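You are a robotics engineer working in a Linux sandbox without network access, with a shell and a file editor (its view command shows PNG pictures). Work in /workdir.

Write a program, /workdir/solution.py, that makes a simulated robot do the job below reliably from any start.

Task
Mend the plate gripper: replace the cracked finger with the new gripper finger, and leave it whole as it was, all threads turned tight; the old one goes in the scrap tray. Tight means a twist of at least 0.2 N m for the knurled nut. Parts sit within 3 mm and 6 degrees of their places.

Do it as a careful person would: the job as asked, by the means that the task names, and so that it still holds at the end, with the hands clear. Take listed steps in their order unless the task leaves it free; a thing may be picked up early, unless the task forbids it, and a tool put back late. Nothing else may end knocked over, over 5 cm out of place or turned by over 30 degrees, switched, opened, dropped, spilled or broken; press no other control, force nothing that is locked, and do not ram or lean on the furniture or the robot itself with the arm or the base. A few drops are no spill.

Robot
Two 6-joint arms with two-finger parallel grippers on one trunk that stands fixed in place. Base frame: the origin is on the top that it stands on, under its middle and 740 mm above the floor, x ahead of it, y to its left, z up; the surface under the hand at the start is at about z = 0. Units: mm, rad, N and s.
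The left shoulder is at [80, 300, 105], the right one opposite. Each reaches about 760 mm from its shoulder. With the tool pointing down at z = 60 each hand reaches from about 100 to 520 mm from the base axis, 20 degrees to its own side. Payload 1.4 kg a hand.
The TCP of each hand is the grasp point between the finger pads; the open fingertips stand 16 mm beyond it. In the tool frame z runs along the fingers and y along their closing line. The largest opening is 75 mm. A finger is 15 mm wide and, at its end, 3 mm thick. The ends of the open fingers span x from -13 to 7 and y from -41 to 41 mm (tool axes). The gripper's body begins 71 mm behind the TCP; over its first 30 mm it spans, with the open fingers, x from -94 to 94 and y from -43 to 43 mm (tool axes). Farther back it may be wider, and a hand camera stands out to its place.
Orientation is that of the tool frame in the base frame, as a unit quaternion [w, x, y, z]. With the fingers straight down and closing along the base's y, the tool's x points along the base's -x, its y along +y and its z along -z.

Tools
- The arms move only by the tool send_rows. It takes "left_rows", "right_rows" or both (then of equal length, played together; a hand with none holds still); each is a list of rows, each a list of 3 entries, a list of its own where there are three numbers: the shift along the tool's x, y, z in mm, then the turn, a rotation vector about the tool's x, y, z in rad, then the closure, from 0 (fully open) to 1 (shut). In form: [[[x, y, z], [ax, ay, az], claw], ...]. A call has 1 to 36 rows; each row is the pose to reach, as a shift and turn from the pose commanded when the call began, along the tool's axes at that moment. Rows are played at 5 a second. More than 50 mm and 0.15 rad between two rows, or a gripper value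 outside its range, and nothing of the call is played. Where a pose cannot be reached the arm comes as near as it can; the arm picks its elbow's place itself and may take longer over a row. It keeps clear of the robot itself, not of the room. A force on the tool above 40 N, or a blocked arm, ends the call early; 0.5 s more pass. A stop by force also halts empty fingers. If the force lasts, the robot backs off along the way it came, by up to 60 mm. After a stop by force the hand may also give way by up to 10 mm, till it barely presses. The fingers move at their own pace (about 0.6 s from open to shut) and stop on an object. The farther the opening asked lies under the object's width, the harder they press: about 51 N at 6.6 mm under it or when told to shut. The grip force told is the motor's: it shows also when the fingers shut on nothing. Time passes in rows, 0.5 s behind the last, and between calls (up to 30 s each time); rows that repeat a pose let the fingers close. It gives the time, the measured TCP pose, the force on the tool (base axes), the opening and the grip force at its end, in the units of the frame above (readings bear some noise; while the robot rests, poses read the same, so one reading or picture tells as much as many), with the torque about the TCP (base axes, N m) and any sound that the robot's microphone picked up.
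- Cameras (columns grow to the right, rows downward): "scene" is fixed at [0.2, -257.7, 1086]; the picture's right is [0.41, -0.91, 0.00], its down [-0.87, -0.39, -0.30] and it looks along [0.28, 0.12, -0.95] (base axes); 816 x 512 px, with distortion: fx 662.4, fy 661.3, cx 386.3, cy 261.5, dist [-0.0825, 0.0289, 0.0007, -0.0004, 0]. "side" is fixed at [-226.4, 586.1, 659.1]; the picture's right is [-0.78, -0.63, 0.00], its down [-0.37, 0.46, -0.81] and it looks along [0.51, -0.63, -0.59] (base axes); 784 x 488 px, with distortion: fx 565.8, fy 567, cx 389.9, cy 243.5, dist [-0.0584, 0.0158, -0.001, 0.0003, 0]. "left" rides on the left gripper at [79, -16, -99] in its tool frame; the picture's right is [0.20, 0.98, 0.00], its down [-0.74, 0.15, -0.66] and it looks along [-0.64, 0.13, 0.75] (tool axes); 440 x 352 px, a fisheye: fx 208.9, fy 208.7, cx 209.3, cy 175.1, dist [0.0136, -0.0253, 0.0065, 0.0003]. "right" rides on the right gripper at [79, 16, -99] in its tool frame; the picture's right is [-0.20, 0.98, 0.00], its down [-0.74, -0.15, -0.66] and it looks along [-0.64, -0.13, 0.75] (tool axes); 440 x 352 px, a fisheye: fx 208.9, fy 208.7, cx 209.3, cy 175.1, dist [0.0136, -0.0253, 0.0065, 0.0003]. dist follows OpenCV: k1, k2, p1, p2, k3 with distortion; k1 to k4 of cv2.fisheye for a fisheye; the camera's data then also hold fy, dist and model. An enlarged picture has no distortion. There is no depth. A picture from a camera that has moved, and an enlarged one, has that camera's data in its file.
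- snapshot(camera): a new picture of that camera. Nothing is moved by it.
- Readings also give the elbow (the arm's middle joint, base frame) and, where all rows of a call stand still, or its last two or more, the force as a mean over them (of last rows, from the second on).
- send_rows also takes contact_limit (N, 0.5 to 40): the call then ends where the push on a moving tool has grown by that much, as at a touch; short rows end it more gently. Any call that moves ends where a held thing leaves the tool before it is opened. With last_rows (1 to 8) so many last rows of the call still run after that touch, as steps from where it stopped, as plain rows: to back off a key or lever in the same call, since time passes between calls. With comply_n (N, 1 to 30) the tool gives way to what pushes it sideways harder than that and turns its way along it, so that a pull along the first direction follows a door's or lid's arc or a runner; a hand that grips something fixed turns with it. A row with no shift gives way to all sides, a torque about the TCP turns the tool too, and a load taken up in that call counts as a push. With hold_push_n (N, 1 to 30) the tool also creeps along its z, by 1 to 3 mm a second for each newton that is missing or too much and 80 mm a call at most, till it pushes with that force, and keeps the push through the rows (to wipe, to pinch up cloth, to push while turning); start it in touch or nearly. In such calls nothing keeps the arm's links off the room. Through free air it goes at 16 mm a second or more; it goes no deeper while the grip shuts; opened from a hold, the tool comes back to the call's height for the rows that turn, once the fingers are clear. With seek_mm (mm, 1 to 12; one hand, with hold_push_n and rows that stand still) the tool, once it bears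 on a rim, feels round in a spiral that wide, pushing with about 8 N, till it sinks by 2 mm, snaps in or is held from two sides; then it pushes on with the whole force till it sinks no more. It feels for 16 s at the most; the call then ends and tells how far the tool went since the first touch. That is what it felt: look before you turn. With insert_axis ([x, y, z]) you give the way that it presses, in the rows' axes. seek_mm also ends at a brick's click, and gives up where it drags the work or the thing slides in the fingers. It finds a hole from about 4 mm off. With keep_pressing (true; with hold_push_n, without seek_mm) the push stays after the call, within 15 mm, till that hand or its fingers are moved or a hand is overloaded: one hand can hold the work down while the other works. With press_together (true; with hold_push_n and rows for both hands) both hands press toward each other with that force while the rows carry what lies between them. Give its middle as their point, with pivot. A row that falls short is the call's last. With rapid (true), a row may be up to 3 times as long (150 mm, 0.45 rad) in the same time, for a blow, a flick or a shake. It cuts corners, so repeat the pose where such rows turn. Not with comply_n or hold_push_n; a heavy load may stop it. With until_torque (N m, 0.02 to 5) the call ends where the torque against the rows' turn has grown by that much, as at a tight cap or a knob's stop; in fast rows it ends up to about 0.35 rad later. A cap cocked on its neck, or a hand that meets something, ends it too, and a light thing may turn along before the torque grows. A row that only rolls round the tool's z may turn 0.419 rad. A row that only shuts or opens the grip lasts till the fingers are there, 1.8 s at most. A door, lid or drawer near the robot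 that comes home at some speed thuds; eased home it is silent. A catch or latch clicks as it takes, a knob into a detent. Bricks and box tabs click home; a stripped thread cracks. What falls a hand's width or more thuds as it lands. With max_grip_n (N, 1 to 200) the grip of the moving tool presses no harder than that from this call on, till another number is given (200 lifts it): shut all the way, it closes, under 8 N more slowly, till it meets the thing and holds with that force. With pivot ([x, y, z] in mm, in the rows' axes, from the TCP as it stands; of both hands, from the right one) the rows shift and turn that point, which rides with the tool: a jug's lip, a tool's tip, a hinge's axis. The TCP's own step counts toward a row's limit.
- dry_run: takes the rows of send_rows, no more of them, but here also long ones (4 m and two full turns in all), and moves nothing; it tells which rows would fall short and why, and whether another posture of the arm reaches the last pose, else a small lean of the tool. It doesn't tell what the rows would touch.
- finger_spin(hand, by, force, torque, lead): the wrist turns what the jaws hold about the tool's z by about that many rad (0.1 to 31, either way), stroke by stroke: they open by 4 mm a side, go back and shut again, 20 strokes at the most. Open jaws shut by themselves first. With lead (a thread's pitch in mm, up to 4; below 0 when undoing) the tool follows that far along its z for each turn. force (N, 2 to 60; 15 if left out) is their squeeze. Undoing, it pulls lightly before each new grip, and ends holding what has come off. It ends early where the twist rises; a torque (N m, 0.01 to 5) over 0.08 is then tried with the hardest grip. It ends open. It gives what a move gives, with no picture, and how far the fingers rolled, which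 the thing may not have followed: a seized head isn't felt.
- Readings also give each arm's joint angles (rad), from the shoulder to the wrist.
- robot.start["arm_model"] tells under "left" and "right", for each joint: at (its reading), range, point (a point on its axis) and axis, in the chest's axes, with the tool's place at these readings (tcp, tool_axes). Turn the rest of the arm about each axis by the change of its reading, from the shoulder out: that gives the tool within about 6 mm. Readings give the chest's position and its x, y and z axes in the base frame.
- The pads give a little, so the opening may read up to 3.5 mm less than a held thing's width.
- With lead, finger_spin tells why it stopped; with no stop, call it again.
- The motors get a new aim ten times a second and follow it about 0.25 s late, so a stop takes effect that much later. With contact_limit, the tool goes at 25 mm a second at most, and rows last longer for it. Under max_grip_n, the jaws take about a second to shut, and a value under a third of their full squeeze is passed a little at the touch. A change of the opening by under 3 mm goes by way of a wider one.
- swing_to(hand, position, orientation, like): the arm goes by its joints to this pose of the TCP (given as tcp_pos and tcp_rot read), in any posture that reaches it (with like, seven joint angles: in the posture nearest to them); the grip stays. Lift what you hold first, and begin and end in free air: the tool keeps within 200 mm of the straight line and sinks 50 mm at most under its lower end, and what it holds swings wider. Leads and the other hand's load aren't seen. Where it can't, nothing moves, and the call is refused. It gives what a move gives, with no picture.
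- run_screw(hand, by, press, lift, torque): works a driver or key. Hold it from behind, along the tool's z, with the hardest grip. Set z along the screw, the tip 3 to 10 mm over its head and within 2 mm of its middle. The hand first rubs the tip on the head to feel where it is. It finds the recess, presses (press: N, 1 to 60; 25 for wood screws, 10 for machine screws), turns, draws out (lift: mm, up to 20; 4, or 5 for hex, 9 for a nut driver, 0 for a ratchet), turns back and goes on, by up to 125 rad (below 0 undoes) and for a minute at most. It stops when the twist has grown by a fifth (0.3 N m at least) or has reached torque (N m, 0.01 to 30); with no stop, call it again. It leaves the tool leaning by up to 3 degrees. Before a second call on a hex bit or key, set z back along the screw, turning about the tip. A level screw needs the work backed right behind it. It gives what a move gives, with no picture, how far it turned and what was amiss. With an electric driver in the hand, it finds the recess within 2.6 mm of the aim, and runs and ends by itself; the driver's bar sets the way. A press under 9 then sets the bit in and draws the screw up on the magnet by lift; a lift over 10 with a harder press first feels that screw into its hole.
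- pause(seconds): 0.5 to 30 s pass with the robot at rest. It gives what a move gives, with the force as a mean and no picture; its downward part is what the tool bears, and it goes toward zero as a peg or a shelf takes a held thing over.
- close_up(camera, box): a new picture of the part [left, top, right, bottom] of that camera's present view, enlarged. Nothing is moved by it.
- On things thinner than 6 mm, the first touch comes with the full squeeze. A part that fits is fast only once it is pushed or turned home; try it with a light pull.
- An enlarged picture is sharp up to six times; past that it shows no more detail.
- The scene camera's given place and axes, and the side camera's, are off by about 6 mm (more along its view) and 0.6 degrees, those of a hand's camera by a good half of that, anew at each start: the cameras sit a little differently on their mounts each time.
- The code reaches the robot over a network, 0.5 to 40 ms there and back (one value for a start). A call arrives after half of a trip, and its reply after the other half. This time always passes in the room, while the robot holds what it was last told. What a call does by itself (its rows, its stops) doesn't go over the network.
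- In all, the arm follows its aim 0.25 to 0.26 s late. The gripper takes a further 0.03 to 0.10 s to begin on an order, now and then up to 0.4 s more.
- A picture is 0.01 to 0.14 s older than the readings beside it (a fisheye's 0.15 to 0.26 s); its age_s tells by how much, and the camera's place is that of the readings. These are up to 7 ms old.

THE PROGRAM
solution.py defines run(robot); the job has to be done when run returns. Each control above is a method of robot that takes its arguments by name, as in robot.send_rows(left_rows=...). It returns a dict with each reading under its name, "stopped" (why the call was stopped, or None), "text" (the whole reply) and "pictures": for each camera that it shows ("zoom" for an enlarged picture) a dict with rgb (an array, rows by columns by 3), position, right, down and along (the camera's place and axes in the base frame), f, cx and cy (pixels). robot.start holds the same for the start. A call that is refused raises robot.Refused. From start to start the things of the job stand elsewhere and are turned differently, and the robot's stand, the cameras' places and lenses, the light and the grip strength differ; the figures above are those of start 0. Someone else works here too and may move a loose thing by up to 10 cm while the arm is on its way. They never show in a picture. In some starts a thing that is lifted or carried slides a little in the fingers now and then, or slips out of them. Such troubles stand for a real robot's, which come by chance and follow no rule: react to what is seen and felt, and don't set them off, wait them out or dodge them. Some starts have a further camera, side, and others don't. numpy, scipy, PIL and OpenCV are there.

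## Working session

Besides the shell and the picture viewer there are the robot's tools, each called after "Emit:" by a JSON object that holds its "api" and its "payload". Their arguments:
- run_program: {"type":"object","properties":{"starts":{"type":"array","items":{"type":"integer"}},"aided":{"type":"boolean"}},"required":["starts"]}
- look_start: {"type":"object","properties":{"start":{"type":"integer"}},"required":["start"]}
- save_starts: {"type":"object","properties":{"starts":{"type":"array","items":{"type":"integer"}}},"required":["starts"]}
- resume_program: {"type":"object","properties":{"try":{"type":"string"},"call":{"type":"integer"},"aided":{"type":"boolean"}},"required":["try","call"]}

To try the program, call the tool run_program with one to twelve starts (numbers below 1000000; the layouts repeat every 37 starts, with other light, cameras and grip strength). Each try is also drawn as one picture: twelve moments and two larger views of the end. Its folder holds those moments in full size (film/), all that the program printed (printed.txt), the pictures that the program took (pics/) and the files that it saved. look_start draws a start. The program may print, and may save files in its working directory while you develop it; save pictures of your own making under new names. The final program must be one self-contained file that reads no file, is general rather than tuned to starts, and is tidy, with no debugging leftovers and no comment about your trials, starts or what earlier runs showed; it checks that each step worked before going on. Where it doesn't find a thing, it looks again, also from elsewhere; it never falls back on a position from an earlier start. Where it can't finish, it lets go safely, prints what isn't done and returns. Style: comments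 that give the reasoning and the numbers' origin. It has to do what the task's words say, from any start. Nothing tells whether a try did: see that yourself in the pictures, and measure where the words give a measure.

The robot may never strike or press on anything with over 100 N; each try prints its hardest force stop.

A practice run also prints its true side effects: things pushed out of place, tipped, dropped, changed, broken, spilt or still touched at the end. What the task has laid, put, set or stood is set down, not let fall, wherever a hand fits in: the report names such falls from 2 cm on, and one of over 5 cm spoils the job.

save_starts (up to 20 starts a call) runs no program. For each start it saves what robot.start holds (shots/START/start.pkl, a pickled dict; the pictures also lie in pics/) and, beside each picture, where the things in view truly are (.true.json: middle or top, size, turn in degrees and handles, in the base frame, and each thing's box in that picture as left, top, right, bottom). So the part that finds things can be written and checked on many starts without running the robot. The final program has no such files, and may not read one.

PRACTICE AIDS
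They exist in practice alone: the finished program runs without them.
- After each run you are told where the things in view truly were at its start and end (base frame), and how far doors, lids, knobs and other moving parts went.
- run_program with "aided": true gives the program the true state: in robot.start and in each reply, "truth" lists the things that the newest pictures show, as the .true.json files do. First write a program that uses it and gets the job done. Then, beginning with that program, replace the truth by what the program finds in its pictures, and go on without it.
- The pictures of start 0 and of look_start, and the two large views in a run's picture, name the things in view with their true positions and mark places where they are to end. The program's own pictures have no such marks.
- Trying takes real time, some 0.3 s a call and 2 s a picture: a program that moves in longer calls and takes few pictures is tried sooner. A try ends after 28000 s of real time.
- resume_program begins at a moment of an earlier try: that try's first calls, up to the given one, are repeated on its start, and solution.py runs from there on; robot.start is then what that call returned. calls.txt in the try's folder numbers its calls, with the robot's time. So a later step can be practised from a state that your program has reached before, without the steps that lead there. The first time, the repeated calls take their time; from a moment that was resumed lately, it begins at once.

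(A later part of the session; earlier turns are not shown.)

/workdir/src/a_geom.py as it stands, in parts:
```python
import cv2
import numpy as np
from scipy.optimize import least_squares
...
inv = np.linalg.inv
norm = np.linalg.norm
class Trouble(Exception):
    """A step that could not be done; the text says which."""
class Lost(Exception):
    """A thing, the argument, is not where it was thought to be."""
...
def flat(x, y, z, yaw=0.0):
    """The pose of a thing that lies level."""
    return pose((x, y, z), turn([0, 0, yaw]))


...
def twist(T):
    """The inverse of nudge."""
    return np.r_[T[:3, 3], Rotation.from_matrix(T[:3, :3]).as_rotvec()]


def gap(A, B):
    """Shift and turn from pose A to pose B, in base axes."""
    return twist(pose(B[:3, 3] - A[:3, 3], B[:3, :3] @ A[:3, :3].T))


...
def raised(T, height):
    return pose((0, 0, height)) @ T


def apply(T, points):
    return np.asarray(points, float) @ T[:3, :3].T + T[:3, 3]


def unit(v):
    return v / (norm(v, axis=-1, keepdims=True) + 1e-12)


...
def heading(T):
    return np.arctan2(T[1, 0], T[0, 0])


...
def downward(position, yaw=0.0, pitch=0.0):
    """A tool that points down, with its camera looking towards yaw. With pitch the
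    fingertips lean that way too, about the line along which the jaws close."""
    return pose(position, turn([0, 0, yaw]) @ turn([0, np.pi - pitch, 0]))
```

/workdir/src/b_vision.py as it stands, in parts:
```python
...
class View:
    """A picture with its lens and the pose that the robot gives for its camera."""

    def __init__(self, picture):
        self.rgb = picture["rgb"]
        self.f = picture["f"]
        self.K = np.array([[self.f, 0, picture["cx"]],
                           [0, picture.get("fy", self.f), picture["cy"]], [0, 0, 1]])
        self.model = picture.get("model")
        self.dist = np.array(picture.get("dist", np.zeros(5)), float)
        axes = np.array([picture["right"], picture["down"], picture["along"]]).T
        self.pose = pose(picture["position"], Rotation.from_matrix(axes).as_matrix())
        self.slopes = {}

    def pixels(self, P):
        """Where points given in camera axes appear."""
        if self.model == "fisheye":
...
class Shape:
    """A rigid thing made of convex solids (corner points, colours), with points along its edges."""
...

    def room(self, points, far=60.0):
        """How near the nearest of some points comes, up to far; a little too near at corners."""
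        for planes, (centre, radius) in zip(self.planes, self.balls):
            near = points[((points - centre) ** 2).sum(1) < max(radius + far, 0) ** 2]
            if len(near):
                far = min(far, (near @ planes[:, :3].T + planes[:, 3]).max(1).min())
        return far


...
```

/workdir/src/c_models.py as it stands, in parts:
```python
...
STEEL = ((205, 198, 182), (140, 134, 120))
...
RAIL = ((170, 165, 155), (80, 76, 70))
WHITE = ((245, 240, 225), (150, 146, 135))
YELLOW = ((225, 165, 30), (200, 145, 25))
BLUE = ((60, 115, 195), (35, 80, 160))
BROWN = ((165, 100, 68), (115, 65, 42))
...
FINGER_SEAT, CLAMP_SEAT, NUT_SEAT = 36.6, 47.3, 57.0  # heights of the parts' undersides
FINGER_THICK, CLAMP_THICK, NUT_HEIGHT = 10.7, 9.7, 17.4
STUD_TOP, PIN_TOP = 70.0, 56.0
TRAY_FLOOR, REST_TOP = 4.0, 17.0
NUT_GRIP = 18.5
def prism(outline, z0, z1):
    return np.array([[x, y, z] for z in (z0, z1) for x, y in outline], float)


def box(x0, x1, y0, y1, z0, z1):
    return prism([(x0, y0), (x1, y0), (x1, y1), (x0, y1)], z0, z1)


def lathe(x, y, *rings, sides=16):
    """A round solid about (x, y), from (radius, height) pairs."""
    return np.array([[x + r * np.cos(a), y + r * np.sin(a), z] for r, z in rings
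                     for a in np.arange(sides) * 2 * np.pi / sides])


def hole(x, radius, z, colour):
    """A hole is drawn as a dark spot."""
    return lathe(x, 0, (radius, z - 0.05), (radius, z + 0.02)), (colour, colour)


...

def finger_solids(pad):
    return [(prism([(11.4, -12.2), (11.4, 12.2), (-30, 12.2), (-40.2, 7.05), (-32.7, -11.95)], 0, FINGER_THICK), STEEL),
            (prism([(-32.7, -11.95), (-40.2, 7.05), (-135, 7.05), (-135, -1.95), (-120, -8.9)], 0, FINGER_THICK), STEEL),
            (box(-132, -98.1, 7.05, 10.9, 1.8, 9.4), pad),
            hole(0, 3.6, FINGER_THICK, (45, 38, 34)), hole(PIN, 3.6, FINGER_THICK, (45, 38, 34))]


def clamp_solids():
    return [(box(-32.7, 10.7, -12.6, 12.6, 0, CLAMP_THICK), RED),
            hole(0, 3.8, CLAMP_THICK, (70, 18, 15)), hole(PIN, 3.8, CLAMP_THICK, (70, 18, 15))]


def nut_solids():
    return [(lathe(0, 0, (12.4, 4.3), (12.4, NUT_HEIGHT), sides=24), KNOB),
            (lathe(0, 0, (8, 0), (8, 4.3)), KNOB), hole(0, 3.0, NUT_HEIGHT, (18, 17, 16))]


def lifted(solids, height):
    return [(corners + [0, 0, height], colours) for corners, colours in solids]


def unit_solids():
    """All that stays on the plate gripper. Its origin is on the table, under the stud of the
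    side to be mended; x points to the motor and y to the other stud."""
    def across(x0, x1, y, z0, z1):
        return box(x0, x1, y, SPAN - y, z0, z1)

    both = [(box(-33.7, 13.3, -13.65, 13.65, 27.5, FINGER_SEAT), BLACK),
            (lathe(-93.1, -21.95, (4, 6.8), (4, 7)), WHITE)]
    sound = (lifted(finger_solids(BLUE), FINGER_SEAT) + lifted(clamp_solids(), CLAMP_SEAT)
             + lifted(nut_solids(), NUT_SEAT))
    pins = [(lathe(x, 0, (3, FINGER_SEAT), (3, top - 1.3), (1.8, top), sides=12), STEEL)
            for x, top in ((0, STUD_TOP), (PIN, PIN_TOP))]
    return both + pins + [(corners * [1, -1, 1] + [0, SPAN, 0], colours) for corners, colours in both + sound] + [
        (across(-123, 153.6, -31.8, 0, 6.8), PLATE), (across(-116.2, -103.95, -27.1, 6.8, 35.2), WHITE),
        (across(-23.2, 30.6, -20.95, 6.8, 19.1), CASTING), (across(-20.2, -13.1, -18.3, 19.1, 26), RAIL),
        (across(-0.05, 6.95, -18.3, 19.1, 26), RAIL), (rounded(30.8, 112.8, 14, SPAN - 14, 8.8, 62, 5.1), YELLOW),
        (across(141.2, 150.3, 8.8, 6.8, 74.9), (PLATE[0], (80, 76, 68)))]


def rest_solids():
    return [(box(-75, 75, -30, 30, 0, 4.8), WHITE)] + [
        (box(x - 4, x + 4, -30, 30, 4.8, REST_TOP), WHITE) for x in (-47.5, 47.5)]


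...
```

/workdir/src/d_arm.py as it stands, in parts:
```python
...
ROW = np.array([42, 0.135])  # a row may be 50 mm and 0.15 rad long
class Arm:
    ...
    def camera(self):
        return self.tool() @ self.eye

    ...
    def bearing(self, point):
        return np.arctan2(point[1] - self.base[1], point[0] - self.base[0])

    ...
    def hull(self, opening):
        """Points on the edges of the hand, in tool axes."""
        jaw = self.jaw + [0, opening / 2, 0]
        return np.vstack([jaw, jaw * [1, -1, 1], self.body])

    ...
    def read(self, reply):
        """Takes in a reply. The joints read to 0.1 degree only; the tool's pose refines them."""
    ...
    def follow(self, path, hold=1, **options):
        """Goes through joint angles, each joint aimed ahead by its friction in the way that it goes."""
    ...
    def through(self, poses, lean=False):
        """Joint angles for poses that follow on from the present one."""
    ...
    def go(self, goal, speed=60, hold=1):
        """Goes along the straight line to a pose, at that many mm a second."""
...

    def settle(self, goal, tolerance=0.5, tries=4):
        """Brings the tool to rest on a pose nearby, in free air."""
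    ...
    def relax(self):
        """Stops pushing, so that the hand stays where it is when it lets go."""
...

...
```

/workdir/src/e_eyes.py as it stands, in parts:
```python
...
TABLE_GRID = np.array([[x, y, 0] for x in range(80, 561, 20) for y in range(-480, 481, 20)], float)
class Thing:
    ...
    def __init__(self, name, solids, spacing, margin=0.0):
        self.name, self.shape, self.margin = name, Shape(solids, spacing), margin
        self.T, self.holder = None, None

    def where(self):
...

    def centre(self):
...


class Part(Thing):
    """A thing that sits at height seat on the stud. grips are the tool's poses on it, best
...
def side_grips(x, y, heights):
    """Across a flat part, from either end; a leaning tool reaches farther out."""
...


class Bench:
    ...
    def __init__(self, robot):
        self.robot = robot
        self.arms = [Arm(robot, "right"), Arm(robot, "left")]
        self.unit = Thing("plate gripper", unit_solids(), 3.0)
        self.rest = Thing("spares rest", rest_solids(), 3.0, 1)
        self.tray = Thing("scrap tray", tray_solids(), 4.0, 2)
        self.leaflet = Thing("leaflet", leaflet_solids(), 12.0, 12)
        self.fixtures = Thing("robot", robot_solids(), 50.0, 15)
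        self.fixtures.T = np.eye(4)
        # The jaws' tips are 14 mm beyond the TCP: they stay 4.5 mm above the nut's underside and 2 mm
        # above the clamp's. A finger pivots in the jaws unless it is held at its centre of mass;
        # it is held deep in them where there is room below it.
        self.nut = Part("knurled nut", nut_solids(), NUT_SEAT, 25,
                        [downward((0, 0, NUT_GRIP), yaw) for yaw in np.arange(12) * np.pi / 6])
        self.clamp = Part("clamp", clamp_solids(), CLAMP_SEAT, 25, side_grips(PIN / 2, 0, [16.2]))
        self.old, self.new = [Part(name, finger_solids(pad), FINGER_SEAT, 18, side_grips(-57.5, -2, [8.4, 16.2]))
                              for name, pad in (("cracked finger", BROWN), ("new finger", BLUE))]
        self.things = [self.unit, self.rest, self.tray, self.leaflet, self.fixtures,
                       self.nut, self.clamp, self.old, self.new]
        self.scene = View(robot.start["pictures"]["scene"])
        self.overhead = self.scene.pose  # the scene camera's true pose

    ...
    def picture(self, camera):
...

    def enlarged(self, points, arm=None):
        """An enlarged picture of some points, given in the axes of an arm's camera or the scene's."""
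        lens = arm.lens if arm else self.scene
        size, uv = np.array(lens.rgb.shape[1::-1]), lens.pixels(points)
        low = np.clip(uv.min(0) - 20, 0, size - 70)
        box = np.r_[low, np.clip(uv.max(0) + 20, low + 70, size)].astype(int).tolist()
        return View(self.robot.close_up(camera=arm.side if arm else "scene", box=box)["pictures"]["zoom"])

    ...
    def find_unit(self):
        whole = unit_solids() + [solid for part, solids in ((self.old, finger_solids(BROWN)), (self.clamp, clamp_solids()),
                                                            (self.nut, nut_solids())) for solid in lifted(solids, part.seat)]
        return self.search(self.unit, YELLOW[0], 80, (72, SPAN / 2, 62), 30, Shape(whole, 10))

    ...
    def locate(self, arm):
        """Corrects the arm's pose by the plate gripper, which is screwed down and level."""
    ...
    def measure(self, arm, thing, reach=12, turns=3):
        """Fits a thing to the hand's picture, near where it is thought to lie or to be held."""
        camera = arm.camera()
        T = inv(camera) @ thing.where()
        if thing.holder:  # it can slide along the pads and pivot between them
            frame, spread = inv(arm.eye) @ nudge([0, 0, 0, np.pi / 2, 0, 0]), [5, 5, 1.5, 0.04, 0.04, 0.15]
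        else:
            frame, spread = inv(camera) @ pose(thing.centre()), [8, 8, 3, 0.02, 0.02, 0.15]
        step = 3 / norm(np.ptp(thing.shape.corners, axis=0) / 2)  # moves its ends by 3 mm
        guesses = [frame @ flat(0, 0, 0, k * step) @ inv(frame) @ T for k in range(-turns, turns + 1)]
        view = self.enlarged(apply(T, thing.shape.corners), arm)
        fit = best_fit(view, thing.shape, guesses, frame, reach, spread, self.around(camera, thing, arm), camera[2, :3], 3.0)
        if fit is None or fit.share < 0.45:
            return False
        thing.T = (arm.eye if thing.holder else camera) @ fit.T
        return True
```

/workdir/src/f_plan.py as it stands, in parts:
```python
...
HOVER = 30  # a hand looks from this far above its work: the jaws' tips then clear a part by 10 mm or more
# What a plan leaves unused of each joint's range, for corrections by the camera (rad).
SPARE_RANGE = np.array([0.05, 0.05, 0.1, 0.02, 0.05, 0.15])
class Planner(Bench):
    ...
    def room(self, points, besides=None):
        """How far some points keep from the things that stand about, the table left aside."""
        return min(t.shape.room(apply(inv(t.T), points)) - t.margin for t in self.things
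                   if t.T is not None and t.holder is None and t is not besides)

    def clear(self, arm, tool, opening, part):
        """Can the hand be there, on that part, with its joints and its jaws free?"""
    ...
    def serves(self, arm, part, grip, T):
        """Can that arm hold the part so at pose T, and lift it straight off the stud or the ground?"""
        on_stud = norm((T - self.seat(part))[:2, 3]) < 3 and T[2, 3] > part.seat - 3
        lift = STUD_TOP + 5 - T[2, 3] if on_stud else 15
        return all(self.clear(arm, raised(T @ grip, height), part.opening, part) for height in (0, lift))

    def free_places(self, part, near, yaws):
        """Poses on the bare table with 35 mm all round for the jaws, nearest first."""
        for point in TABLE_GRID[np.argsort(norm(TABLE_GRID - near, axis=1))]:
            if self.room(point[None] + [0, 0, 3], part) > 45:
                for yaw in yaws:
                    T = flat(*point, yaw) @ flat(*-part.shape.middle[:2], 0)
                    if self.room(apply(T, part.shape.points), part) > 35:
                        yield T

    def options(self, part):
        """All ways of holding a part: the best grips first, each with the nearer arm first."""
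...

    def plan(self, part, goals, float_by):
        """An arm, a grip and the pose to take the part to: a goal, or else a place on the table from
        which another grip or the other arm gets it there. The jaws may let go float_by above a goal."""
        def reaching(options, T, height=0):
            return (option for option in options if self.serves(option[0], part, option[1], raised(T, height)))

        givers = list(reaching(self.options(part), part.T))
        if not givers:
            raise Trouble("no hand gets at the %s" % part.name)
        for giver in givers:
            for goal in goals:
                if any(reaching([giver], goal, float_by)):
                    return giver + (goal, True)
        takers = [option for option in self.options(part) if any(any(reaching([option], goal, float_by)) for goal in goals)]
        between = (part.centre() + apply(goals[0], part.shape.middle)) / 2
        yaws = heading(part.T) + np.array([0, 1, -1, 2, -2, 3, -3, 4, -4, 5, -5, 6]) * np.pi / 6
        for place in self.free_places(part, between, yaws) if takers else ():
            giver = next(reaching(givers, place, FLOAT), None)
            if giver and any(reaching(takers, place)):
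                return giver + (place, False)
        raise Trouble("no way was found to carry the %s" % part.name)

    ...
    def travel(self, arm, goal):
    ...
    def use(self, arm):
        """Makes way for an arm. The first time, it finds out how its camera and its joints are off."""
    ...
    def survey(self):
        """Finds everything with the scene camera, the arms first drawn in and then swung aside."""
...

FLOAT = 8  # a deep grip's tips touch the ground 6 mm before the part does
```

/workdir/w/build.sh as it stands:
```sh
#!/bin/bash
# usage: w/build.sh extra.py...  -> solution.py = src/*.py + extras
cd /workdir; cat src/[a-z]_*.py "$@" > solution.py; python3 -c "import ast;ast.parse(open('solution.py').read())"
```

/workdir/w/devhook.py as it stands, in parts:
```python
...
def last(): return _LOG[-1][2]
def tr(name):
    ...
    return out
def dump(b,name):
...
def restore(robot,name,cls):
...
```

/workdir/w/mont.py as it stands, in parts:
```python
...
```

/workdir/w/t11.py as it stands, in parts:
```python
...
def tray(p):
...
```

View /tmp/m.png

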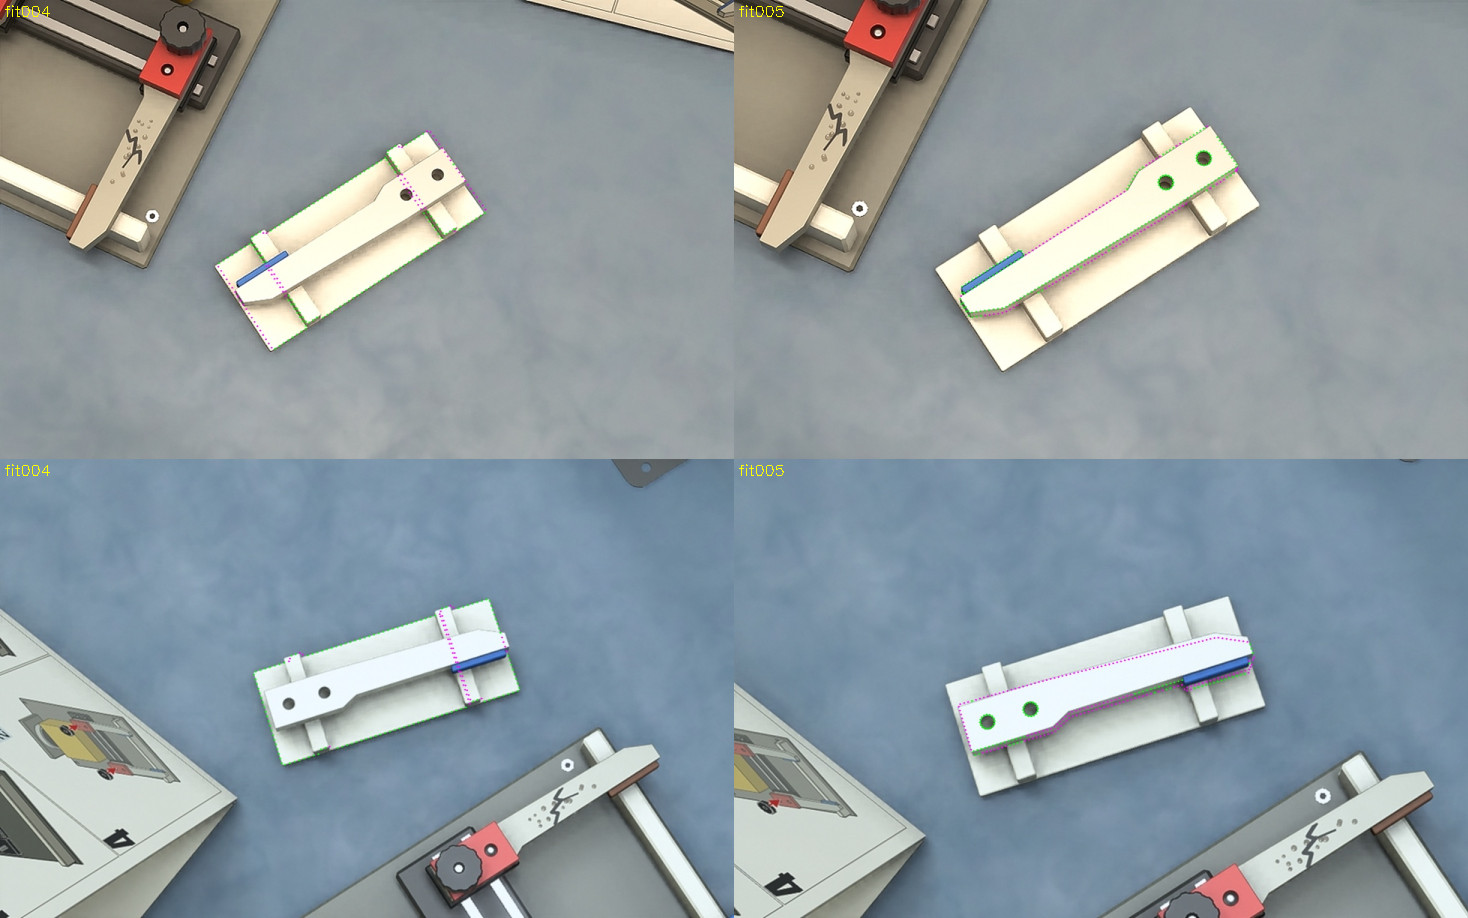

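```bash
cd /workdir && python3 - <<'E'
p='src/c_models.py'; s=open(p).read()
s=s.replace('''def finger_solids(pad):
    return [(prism([(11.4, -12.2), (11.4, 12.2), (-30, 12.2), (-40.2, 7.05), (-32.7, -11.95)], 0, FINGER_THICK), STEEL),
            (prism([(-32.7, -11.95), (-40.2, 7.05), (-135, 7.05), (-135, -1.95), (-120, -8.9)], 0, FINGER_THICK), STEEL),''','''def finger_solids(body, pad):
    return [(prism([(11.4, -12.2), (11.4, 12.2), (-30, 12.2), (-40.2, 7.05), (-32.7, -11.95)], 0, FINGER_THICK), body),
            (prism([(-32.7, -11.95), (-40.2, 7.05), (-135, 7.05), (-135, -1.95), (-120, -8.9)], 0, FINGER_THICK), body),''')
s=s.replace("lifted(finger_solids(BLUE), FINGER_SEAT)","lifted(finger_solids(WHITE, BLUE), FINGER_SEAT)")
s=s.replace('''    return [(box(-75, 75, -30, 30, 0, 4.8), WHITE)] + [
        (box(x - 4, x + 4, -30, 30, 4.8, REST_TOP), WHITE) for x in (-47.5, 47.5)]''','''    return [(box(-75, 75, -30, 30, 0, 4.8), STEEL)] + [
        (box(x - 4, x + 4, -30, 30, 4.8, REST_TOP), WHITE) for x in (-47.5, 47.5)]''')
s=s.replace("WHITE = ((245, 240, 225), (150, 146, 135))","WHITE = ((248, 243, 230), (150, 146, 135))")
open(p,'w').write(s)
p='src/e_eyes.py'; s=open(p).read()
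s=s.replace('''        self.old, self.new = [Part(name, finger_solids(pad), FINGER_SEAT, 18, side_grips(-57.5, -2, [8.4, 16.2]))
                              for name, pad in (("cracked finger", BROWN), ("new finger", BLUE))]''','''        finger_grips = side_grips(-57.5, -2, [8.4, 16.2])
        self.old = Part("cracked finger", finger_solids(STEEL, BROWN), FINGER_SEAT, 18, finger_grips)
        self.new = Part("new finger", finger_solids(WHITE, BLUE), FINGER_SEAT, 18, finger_grips)''')
s=s.replace('''        self.name, self.shape, self.margin = name, Shape(solids, spacing), margin''','''        self.name, self.solids, self.shape, self.margin = name, solids, Shape(solids, spacing), margin''')
s=s.replace('''        whole = unit_solids() + [solid for part, solids in ((self.old, finger_solids(BROWN)), (self.clamp, clamp_solids()),
                                                            (self.nut, nut_solids())) for solid in lifted(solids, part.seat)]''','''        whole = sum((lifted(part.solids, part.seat) for part in (self.old, self.clamp, self.nut)), self.unit.solids)''')
s=s.replace('''        step = 3 / norm''','''            turns *= thing is not self.nut
        step = 3 / norm''')
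open(p,'w').write(s)
E
cat > src/g_job.py <<'E'


# ---------------------------------------------------------------- the job

PITCH = 1.0  # of the thread: the nut rose 6.2 mm in as many turns


class Job(Planner):
    """Takes parts off, carries them and puts them on, looking before and after each step."""

    def look(self, arm, *things):
        self.locate(arm)
        for thing in things:
            if not self.measure(arm, thing):
                raise Lost(thing)

    def close_on(self, arm, part):
        arm.grip(0)
        if abs(arm.opening - part.width) > 3.5:
            arm.grip(part.opening)
            raise Lost(part)

    def take(self, arm, part, grip):
        """Notes that the shut jaws hold a part; they have drawn it to their middle."""
        part.T, part.holder = inv(arm.tool()) @ part.T, arm
        part.T[1, 3] -= apply(part.T, grip[:3, 3])[1]
        arm.load, arm.held_width = part, arm.opening

    def let_go(self, arm):
        part = arm.load
        part.T, part.holder, arm.load = part.where(), None, None
        arm.relax()
        arm.grip(part.opening)

    def pick(self, arm, part, grip):
        self.use(arm)
        arm.grip(part.opening)
        self.travel(arm, raised(part.T @ grip, HOVER))
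        for _ in range(3):
            self.look(arm, part)
            above = raised(part.T @ grip, HOVER - 8)
            aside = norm(gap(arm.tool(), above)[:2])
            arm.go(above)
            if aside < 4:  # else the picture was taken too far aside to trust
                break
        goal, lift = part.T @ grip, self.lift_off(part, part.T)
        arm.go(goal, 40)
        arm.settle(goal, 1.0)
        self.close_on(arm, part)
        self.take(arm, part, grip)
        arm.go(raised(goal, lift + 3), 30)
        self.look(arm, part)

    def lay(self, arm, part, goal):
        """Sets the held part down on a level surface."""
        self.travel(arm, raised(goal @ inv(part.T), 22))
        self.look(arm, part)
        tool = goal @ inv(part.T)
        tips = apply(tool, arm.hull(arm.opening))[:, 2].min()
        # Aimed 3 mm too low, which is about 3 N on this soft arm, so that it surely touches.
        arm.go(raised(tool, max(goal[2, 3] - tips, 0) - 3), 30, hold=2)
        self.let_go(arm)
        part.T = goal
        arm.go(raised(tool, HOVER))
        self.look(arm, part)

    def insert(self, arm, part, seat):
        """Lowers the held part over the stud, by the sight of both in one picture."""
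        above = STUD_TOP + 4 - part.seat
        self.travel(arm, raised(seat @ inv(part.T), above + 10))
        self.look(arm, part)
        for attempt in range(5):
            for _ in range(3):
                goal = raised(seat @ inv(part.T), above)
                arm.go(goal, 30)
                arm.settle(goal)
                self.look(arm, part)
                off = twist(inv(raised(seat, above)) @ part.where())
                print('    hover off', off[:3], np.degrees(off[3:]), tr(part.name[-5:]))
                if norm(off[:2]) < 0.8:
                    break
            for depth in (9, 18, above + 2):
                arm.go(raised(seat @ inv(part.T), above - depth), 15)
                self.look(arm, part)
                off = twist(inv(raised(seat, above - depth)) @ part.where())
                print('    down off', depth, off[:3], np.degrees(off[3:]), last().get('truth') and tr(part.name[-5:]))
                if part is self.nut:
                    break
            return

    # -- the nut

    def at_nut(self, height, yaw):
        """The tool's pose on the nut, when that is so high above its seat."""
        return self.seat(self.nut) @ downward((0, 0, NUT_GRIP + height), yaw)

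    def stroke(self, arm):
        """The widest range of yaws through which an arm can turn the nut."""
        middle = arm.bearing(self.unit.T[:3, 3]) - heading(self.unit.T)
        runs = [[]]
        for yaw in middle + np.arange(-2, 2, 0.1):
            if all(self.clear(arm, self.at_nut(height, yaw), self.nut.opening, self.nut) for height in (0, 12)):
                runs[-1].append(yaw)
            else:
                runs.append([])
        run = max(runs, key=len) or [0]
        return run[0], run[-1]

    def swing(self, arm, start, end, height, rise=0.0, pace=0.125, **options):
        """Turns the hand about the stud, by pace a row. The TCP lies off the wrist's axis, so all joints take part."""
        steps = np.linspace(0, 1, int(abs(end - start) / pace) + 2)[1:]
        poses = [self.at_nut(height + rise * s, start + (end - start) * s) for s in steps]
        return arm.follow(arm.through(poses), rapid=pace > ROW[1], **options)

    def nut_arm(self):
        strokes = [(arm,) + self.stroke(arm) for arm, _ in self.options(self.nut)[:2]]
        arm, low, high = max(strokes, key=lambda s: round(s[2] - s[1]))
        if high - low < 1:
            raise Trouble("no hand can turn the nut")
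        return arm, low, high

    def undo_nut(self):
        """Turns the nut off its thread, and ends holding it above the stud."""
        nut = self.nut
        arm, low, high = self.nut_arm()
        self.use(arm)
        arm.grip(nut.opening)
        for yaw in (high, low):  # the arm's errors differ at the two ends of a stroke
            self.travel(arm, self.at_nut(HOVER - 5, yaw))
            self.look(arm)
        self.look(arm, nut)
        height, rise = nut.T[2, 3] - NUT_SEAT, PITCH * (high - low) / (2 * np.pi)
        arm.go(self.at_nut(height, low), 40)
        for count in range(int(10 / rise)):
            nut.T = raised(self.seat(nut), height)
            if count % 4 == 0:
                self.locate(arm)
            self.close_on(arm, nut)
            before = arm.height()
            # Aimed 4 mm high, the hand pulls lightly: on its thread the nut rises by under 1.5 mm, off it by 4.
            self.swing(arm, low, high, height + 4, rise)
            print('    undo', count, 'rise %.1f' % (arm.height() - before), arm.torque, arm.opening)
            if arm.height() - before > 3:
                arm.go(self.at_nut(height + 9, high), 40)
                if arm.height() - before > 6:
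                    nut.T, nut.holder = inv(self.at_nut(0, high)) @ self.seat(nut), arm
                    arm.load, arm.held_width = nut, arm.opening
                    arm.go(self.at_nut(STUD_TOP + 8 - NUT_SEAT, high), 30)
                    return self.look(arm, nut)
            height += rise
            arm.relax()
            arm.grip(nut.opening)
            self.swing(arm, high, low, height, pace=0.3)
        raise Trouble("the nut doesn't come off")

    # -- whole moves

    def bring(self, part, goals, float_by):
        """Gets a part into a hand that can take it to one of the goals; gives the arm and that goal."""
        while True:
            arm, grip, goal, final = self.plan(part, goals, float_by)
            print('  plan', part.name, arm.side, 'final' if final else 'relay', goal[:3, 3], np.degrees(heading(goal)).round(), 'grip', twist(grip))
            if not part.holder:
                self.pick(arm, part, grip)
            if final:
                return arm, goal
            self.lay(arm, part, goal)

    def set_aside(self, part):
        yaws = heading(part.where()) + np.array([0, 0.5, -0.5, 1, -1, 1.5, -1.5, 2, -2])
        places = list(islice(self.free_places(part, part.centre(), yaws), 200))
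        arm, goal = self.bring(part, places, FLOAT)
        self.lay(arm, part, goal)

    def scrap(self):
        centred = flat(-self.old.shape.middle[0], 0, TRAY_FLOOR)
        places = [flat(0, 0, 0, yaw + aside) @ centred for aside in (0, 0.25, -0.25) for yaw in (0, np.pi)]
        arm, goal = self.bring(self.old, [self.tray.T @ place for place in places], FLOAT)
        place = inv(self.tray.T) @ goal
        self.travel(arm, raised(goal @ inv(self.old.T), 50))
        self.look(arm, self.tray)
        self.lay(arm, self.old, self.tray.T @ place)

    def put_on(self, part):
        yaws = np.arange(12) * np.pi / 6 if part is self.nut else [0]
        arm, seat = self.bring(part, [self.seat(part) @ flat(0, 0, 0, yaw) for yaw in yaws], 0)
        self.insert(arm, part, seat)
        return arm
E
python3 - <<'E'
p='/workdir/src/f_plan.py'; s=open(p).read()
s=s.replace('''        """Can that arm hold the part so at pose T, and lift it straight off the stud or the ground?"""
        on_stud = norm((T - self.seat(part))[:2, 3]) < 3 and T[2, 3] > part.seat - 3
        lift = STUD_TOP + 5 - T[2, 3] if on_stud else 15
        return all(self.clear(arm, raised(T @ grip, height), part.opening, part) for height in (0, lift))
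''','''        """Can that arm hold the part so at pose T, and lift it straight off?"""
        return all(self.clear(arm, raised(T @ grip, height), part.opening, part) for height in (0, self.lift_off(part, T)))

    def lift_off(self, part, T):
        """How far a part at pose T has to rise to be free of the stud or the ground."""
        on_stud = norm((T - self.seat(part))[:2, 3]) < 5 and T[2, 3] > part.seat - 5
        return STUD_TOP + 5 - T[2, 3] if on_stud else 15
''')
s=s.replace('''        givers = list(reaching(self.options(part), part.T))
''','''        givers = [(part.holder, inv(part.T))] if part.holder else list(reaching(self.options(part), part.T))
''')
s=s.replace("yaws = heading(part.T) + np.array","yaws = heading(part.where()) + np.array")
s=s.replace('''

FLOAT = 8  # a deep grip's tips touch the ground 6 mm before the part does
''','')
s=s.replace('''# What a plan leaves''','''FLOAT = 8   # a deep grip's tips touch the ground 6 mm before the part does
# What a plan leaves''')
s=s.replace("np.argsort(norm(TABLE_GRID - near, axis=1))","np.argsort(norm((TABLE_GRID - near)[:, :2], axis=1))")
open(p,'w').write(s)
p='/workdir/src/a_geom.py'; s=open(p).read()
s=s.replace("import cv2\n","from itertools import islice\n\nimport cv2\n",1)
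open(p,'w').write(s)
E
cat > w/y2.py <<'E'

def run(robot):
    b=Job(robot); b.survey(); dump(b,'s0.pkl')
    b.undo_nut(); dump(b,'s1.pkl')
    b.set_aside(b.nut); dump(b,'s2.pkl')
    b.set_aside(b.clamp); dump(b,'s3.pkl')
    b.scrap(); dump(b,'s4.pkl')
E
w/build.sh w/y2.py w/devhook.py
```

```text
(no output)
```

Emit:
{"api": "run_program", "payload": {"starts": [33], "aided": true}}

```text
start 33: the program crashed; ended at 38 s after 16 calls; force stops 0; side effects: none; picture: runs/018_start33/film.png
truly, at the start (base frame, mm): gripper finger middle [257.0, 58.0, 42.0], turned 90.0 degrees; finger clamp middle [307.0, 58.0, 52.0], turned -90.0 degrees; gripper finger middle [287.0, -182.0, 23.0], turned -105.0 degrees; finger clamp middle [307.0, -58.0, 52.0], turned -90.0 degrees; knurled nut middle [318.0, 58.0, 65.0], turned -90.0 degrees; knurled nut middle [318.0, -58.0, 65.0], turned -90.0 degrees; cracked finger middle [257.0, -58.0, 42.0], turned -90.0 degrees; scrap top [267.0, 235.0, 4.0], turned -71.0 degrees; leaflet middle [560.0, -338.0, 133.0], turned -71.0 degrees; scrap tray middle [267.0, 235.0, 15.0], turned -71.0 degrees; spares rest middle [288.0, -182.0, 9.0], turned -105.0 degrees
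truly, at the end (base frame, mm): gripper finger middle [257.0, 58.0, 42.0], turned 90.0 degrees; finger clamp middle [307.0, 58.0, 52.0], turned -90.0 degrees; gripper finger middle [287.0, -182.0, 23.0], turned -105.0 degrees; finger clamp middle [307.0, -58.0, 52.0], turned -90.0 degrees; knurled nut middle [318.0, 58.0, 65.0], turned -90.0 degrees; knurled nut middle [318.0, -58.0, 65.0], turned -90.0 degrees; cracked finger middle [257.0, -58.0, 42.0], turned -90.0 degrees; scrap top [267.0, 235.0, 4.0], turned -71.0 degrees; scrap tray middle [267.0, 235.0, 15.0], turned -71.0 degrees; spares rest middle [288.0, -182.0, 9.0], turned -105.0 degrees
   fit001 [6] hunt plate gripper 0.75/356 d [0. 0. 0.] [0. 0. 0.]
   fit002 [8] hunt leaflet 0.99/121 d [0. 0. 0.] [0. 0. 0.]
   fit003 [12] hunt scrap tray 0.70/240 d [0. 0. 0.] [0. 0. 0.]
   fit004 [14] hunt spares rest 0.42/121 d [0. 0. 0.] [0. 0. 0.]
   fit005 [16] hunt spares rest 0.41/120 d [0. 0. 0.] [0. 0. 0.]
calls 16 cpu 31
Traceback (most recent call last):
  File "solution.py", line 1361, in run
    try: _run0(_Rec(robot))
         ~~~~~^^^^^^^^^^^^^
  File "solution.py", line 1284, in run
    b=Job(robot); b.survey(); dump(b,'s0.pkl')
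                  ~~~~~~~~^^
  File "solution.py", line 1093, in survey
    raise Trouble("the %s was not found" % thing.name)
<run_path>.Trouble: the new finger was not found
```

```bash
cd /workdir && python3 - <<'E'
p='src/c_models.py'; s=open(p).read()
s=s.replace("4.8, REST_TOP), WHITE) for x","4.8, REST_TOP), STEEL) for x")
open(p,'w').write(s)
E
w/build.sh w/y2.py w/devhook.py
```

```text
(no output)
```

Emit:
{"api": "run_program", "payload": {"starts": [33], "aided": true}}

```text
start 33: the program crashed; ended at 63 s after 26 calls; force stops 0; side effects: none; picture: runs/019_start33/film.png
truly, at the start (base frame, mm): gripper finger middle [257.0, 58.0, 42.0], turned 90.0 degrees; finger clamp middle [307.0, 58.0, 52.0], turned -90.0 degrees; gripper finger middle [287.0, -182.0, 23.0], turned -105.0 degrees; finger clamp middle [307.0, -58.0, 52.0], turned -90.0 degrees; knurled nut middle [318.0, 58.0, 65.0], turned -90.0 degrees; knurled nut middle [318.0, -58.0, 65.0], turned -90.0 degrees; cracked finger middle [257.0, -58.0, 42.0], turned -90.0 degrees; scrap top [267.0, 235.0, 4.0], turned -71.0 degrees; leaflet middle [560.0, -338.0, 133.0], turned -71.0 degrees; scrap tray middle [267.0, 235.0, 15.0], turned -71.0 degrees; spares rest middle [288.0, -182.0, 9.0], turned -105.0 degrees
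truly, at the end (base frame, mm): gripper finger middle [257.0, 58.0, 42.0], turned 90.0 degrees; finger clamp middle [307.0, 58.0, 52.0], turned -90.0 degrees; gripper finger middle [287.0, -182.0, 23.0], turned -105.0 degrees; finger clamp middle [307.0, -58.0, 52.0], turned -90.0 degrees; knurled nut middle [318.0, 58.0, 65.0], turned -90.0 degrees; knurled nut middle [318.0, -58.0, 65.0], turned -90.0 degrees; cracked finger middle [257.0, -58.0, 42.0], turned -90.0 degrees; scrap top [267.0, 235.0, 4.0], turned -71.0 degrees; spares rest middle [288.0, -182.0, 9.0], turned -105.0 degrees; scrap tray middle [267.0, 235.0, 15.0], turned -71.0 degrees; leaflet middle [560.0, -338.0, 133.0], turned -71.0 degrees
   fit001 [6] hunt plate gripper 0.75/356 d [0. 0. 0.] [0. 0. 0.]
   fit002 [8] hunt leaflet 0.99/121 d [0. 0. 0.] [0. 0. 0.]
   fit003 [12] hunt scrap tray 0.70/241 d [0. 0. 0.] [0. 0. 0.]
   fit004 [14] hunt spares rest 0.58/134 d [0. 0. 0.] [0. 0. 0.]
   fit005 [15] hunt new finger 0.60/181 d [0. 0. 0.] [0. 0. 0.]
dumped s0.pkl at call 15 t 26.2
   fit006 [16] calibrate_eye  0.97/128 d [-3.7 -1.6 -0.6] [ 0.2  0.2 -0.1]
   fit007 [18] locate  0.65/482 d [-3.4 15.7  2.3] [ 1.7 -1.   0.8]
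   fit008 [21] locate  0.64/433 d [2.3 4.8 0.3] [ 0.3 -0.9  0.1]
   fit009 [24] locate  0.81/421 d [ 0.4  1.  -0.3] [-0.1 -0.  -0.1]
   fit010 [25] locate  0.81/419 d [0.  0.1 0.1] [-0.1 -0.  -0. ]
   fit011 [26] measure knurled nut 0.27/28 d [ 0.4 -0.6  0.1] [ 0.2  0.2 -0. ]
calls 26 cpu 29
Traceback (most recent call last):
  File "solution.py", line 1361, in run
    try: _run0(_Rec(robot))
         ~~~~~^^^^^^^^^^^^^
  File "solution.py", line 1285, in run
    b.undo_nut(); dump(b,'s1.pkl')
    ~~~~~~~~~~^^
  File "solution.py", line 1224, in undo_nut
    self.look(arm, nut)
    ~~~~~~~~~^^^^^^^^^^
  File "solution.py", line 1108, in look
    raise Lost(thing)
<run_path>.Lost: <<run_path>.Part object at 0x7f82585b5be0>
```

```bash
cd /workdir && python3 w/mont.py /tmp/m.png 2 1 runs/019_start33/fit01[01].jpg
```

```text
(no output)
```

View /tmp/m.png

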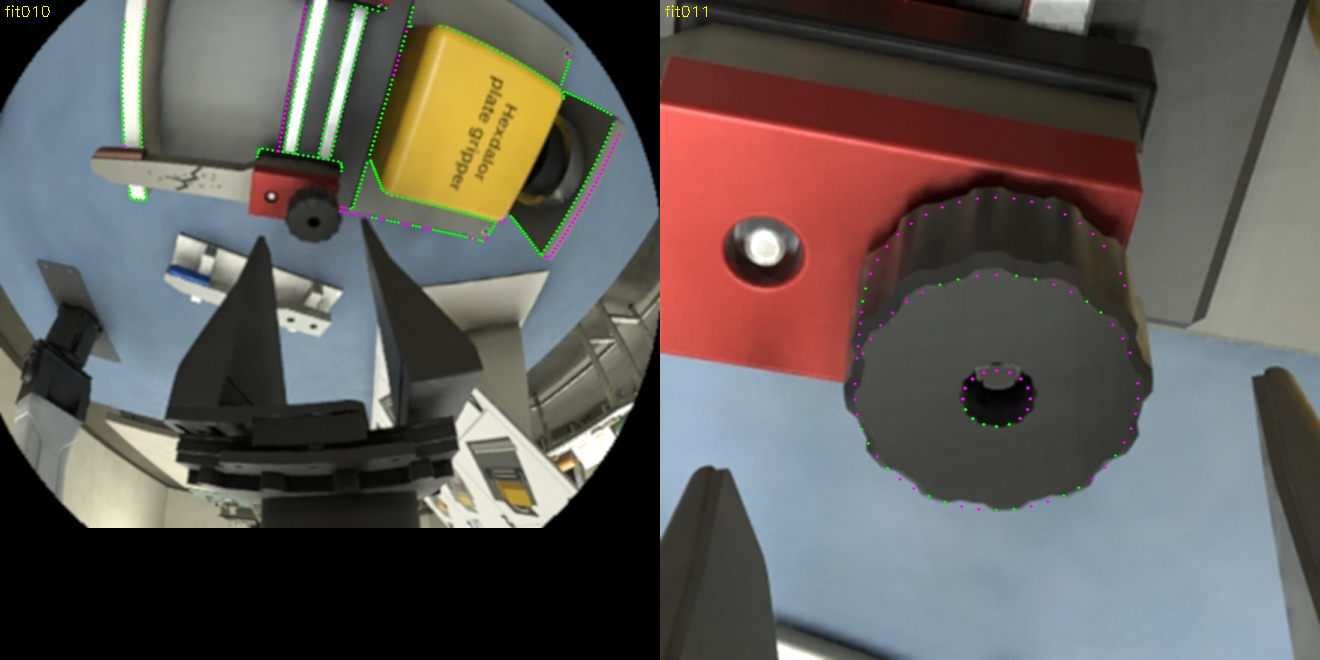

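```bash
cd /workdir && python3 - <<'E'
p='src/b_vision.py'; s=open(p).read()
s=s.replace('''    """A picture with its lens and the pose that the robot gives for its camera."""

    def __init__(self, picture):
        self.rgb = picture["rgb"]
        self.f = picture["f"]
        self.K = np.array([[self.f, 0, picture["cx"]],
                           [0, picture.get("fy", self.f), picture["cy"]], [0, 0, 1]])
''','''    """A picture, scaled down to a focal length of f at most, with its lens and the pose that
    the robot gives for its camera."""

    def __init__(self, picture, f=np.inf):
        self.f = min(f, picture["f"])
        scale = self.f / picture["f"]
        self.rgb = cv2.resize(picture["rgb"], None, fx=scale, fy=scale, interpolation=cv2.INTER_AREA)
        cx, cy = (np.array([picture["cx"], picture["cy"]]) + 0.5) * scale - 0.5
        self.K = np.array([[self.f, 0, cx], [0, picture.get("fy", picture["f"]) * scale, cy], [0, 0, 1]])
''')
open(p,'w').write(s)
p='src/e_eyes.py'; s=open(p).read()
s=s.replace('''        return View(self.robot.close_up(camera=arm.side if arm else "scene", box=box)["pictures"]["zoom"])''','''        picture = self.robot.close_up(camera=arm.side if arm else "scene", box=box)["pictures"]["zoom"]
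        # Pixels finer than 0.4 mm would only show what the solids leave out, such as the nut's knurls.
        return View(picture, (2.5 if arm else 1.5) * points[:, 2].mean())''')
open(p,'w').write(s)
p='src/c_models.py'; s=open(p).read()
s=s.replace("lathe(0, 0, (12.4, 4.3), (12.4, NUT_HEIGHT), sides=24)","lathe(0, 0, (12.9, 4.3), (12.9, 16.6), (12.2, NUT_HEIGHT), sides=24)").replace("hole(0, 3.0, NUT_HEIGHT","hole(0, 3.2, NUT_HEIGHT")
open(p,'w').write(s)
E
w/build.sh w/y2.py w/devhook.py
```

```text
(no output)
```

Emit:
{"api": "run_program", "payload": {"starts": [33], "aided": true}}

```text
start 33: the program crashed; ended at 214 s after 86 calls; force stops 0; side effects: pg nut1 is still touched; picture: runs/020_start33/film.png
truly, at the start (base frame, mm): gripper finger middle [257.0, 58.0, 42.0], turned 90.0 degrees; finger clamp middle [307.0, 58.0, 52.0], turned -90.0 degrees; gripper finger middle [287.0, -182.0, 23.0], turned -105.0 degrees; finger clamp middle [307.0, -58.0, 52.0], turned -90.0 degrees; knurled nut middle [318.0, 58.0, 65.0], turned -90.0 degrees; knurled nut middle [318.0, -58.0, 65.0], turned -90.0 degrees; cracked finger middle [257.0, -58.0, 42.0], turned -90.0 degrees; scrap top [267.0, 235.0, 4.0], turned -71.0 degrees; leaflet middle [560.0, -338.0, 133.0], turned -71.0 degrees; scrap tray middle [267.0, 235.0, 15.0], turned -71.0 degrees; spares rest middle [288.0, -182.0, 9.0], turned -105.0 degrees
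truly, at the end (base frame, mm): gripper finger middle [257.0, 58.0, 42.0], turned 90.0 degrees; finger clamp middle [307.0, 58.0, 52.0], turned -90.0 degrees; gripper finger middle [287.0, -182.0, 23.0], turned -105.0 degrees; finger clamp middle [307.0, -58.0, 52.0], turned -90.0 degrees; knurled nut middle [318.0, 58.0, 65.0], turned -90.0 degrees; knurled nut middle [316.0, -56.0, 85.0], turned 126.0 degrees; cracked finger middle [256.0, -58.0, 42.0], turned -90.0 degrees; scrap top [267.0, 235.0, 4.0], turned -71.0 degrees; spares rest middle [288.0, -182.0, 9.0], turned -105.0 degrees; scrap tray middle [267.0, 235.0, 15.0], turned -71.0 degrees; leaflet middle [560.0, -338.0, 133.0], turned -71.0 degrees
. 0. 0.]
   fit003 [12] hunt scrap tray 0.65/223 d [0. 0. 0.] [0. 0. 0.]
   fit004 [14] hunt spares rest 0.62/88 d [0. 0. 0.] [0. 0. 0.]
   fit005 [15] hunt new finger 0.63/189 d [0. 0. 0.] [0. 0. 0.]
dumped s0.pkl at call 15 t 26.1
   fit006 [16] calibrate_eye  0.98/129 d [-3.7 -1.6 -0.7] [ 0.2  0.2 -0.1]
   fit007 [18] locate  0.66/489 d [-3.3 15.5  2. ] [ 1.7 -1.   0.8]
   fit008 [21] locate  0.66/436 d [3.4 5.2 1.7] [ 0.2 -0.8  0.3]
   fit009 [24] locate  0.81/435 d [-0.7  1.4 -1.5] [ 0.2  0.1 -0.3]
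   fit010 [25] locate  0.80/430 d [0.1 0.2 0. ] [ 0.1 -0.1 -0. ]
   fit011 [26] measure knurled nut 0.60/59 d [ 0.3 -0.3  0.8] [-0.2  0.2  1.6]
   fit012 [28] locate  0.78/393 d [-1.3  2.6  0.4] [ 0.1 -0.1  0.2]
    undo 0 rise 2.1 0.11549930506254436 25.9
    undo 1 rise 1.3 0.10513308973122125 25.1
    undo 2 rise 0.9 0.14273823341521133 25.5
    undo 3 rise 1.5 0.09327377472656502 25.9
   fit013 [49] locate  0.79/430 d [1.2 0.2 0.6] [ 0.1 -0.1 -1.3]
    undo 4 rise 1.5 0.11657977187618991 25.7
    undo 5 rise 1.2 0.10099483611023632 25.9
    undo 6 rise 1.5 0.13624109563858633 25.2
    undo 7 rise 1.6 0.10448538886976846 25.4
   fit014 [70] locate  0.79/430 d [ 0.2 -0.2  0.2] [-0.1 -0.  -0.4]
    undo 8 rise 1.5 0.08566784918406299 25.9
    undo 9 rise 1.3 0.10333663415853968 25.6
    undo 10 rise 7.5 0.07645883165363947 25.7
   fit015 [85] locate  0.67/459 d [ 0.9 -2.3  0.7] [-0.7  0.   1.3]
   fit016 [86] measure knurled nut 0.76/70 d [-3.8  2.5 -1.9] [ 1.1  2.3 -0. ]
dumped s1.pkl at call 86 t 213.4
calls 86 cpu 29
Traceback (most recent call last):
  File "solution.py", line 1365, in run
    try: _run0(_Rec(robot))
         ~~~~~^^^^^^^^^^^^^
  File "solution.py", line 1290, in run
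    b.set_aside(b.nut); dump(b,'s2.pkl')
    ~~~~~~~~~~~^^^^^^^
  File "solution.py", line 1269, in set_aside
    arm, goal = self.bring(part, places, FLOAT)
                ~~~~~~~~~~^^^^^^^^^^^^^^^^^^^^^
  File "solution.py", line 1258, in bring
    arm, grip, goal, final = self.plan(part, goals, float_by)
                             ~~~~~~~~~^^^^^^^^^^^^^^^^^^^^^^^
  File "solution.py", line 1009, in plan
    between = (part.centre() + apply(goals[0], part.shape.middle)) / 2
                                     ~~~~~^^^
IndexError: list index out of range
```

```bash
cd /workdir && python3 - <<'E'
p='src/b_vision.py'; s=open(p).read()
s=s.replace("def room(self, points, far=60.0):","def room(self, points, far):")
open(p,'w').write(s)
p='src/f_plan.py'; s=open(p).read()
s=s.replace("t.shape.room(apply(inv(t.T), points)) - t.margin","t.shape.room(apply(inv(t.T), points), 50 + t.margin) - t.margin")
s=s.replace('''keep from the things that stand about, the table left aside."""''','''keep from the things that stand about, up to 50 mm; the table doesn't count."""''')
open(p,'w').write(s)
E
cat > w/y3.py <<'E'

def run(robot):
    b=restore(robot,'/workdir/runs/020_start33/s1.pkl',Job)
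    b.set_aside(b.nut); dump(b,'s2.pkl')
    b.set_aside(b.clamp); dump(b,'s3.pkl')
    b.scrap(); dump(b,'s4.pkl')
E
w/build.sh w/y3.py w/devhook.py; tail -3 runs/020_start33/calls.txt | cut -c1-150
```

```text
84 213.4 s send_rows
85 213.4 s snapshot
86 213.7 s close_up
```

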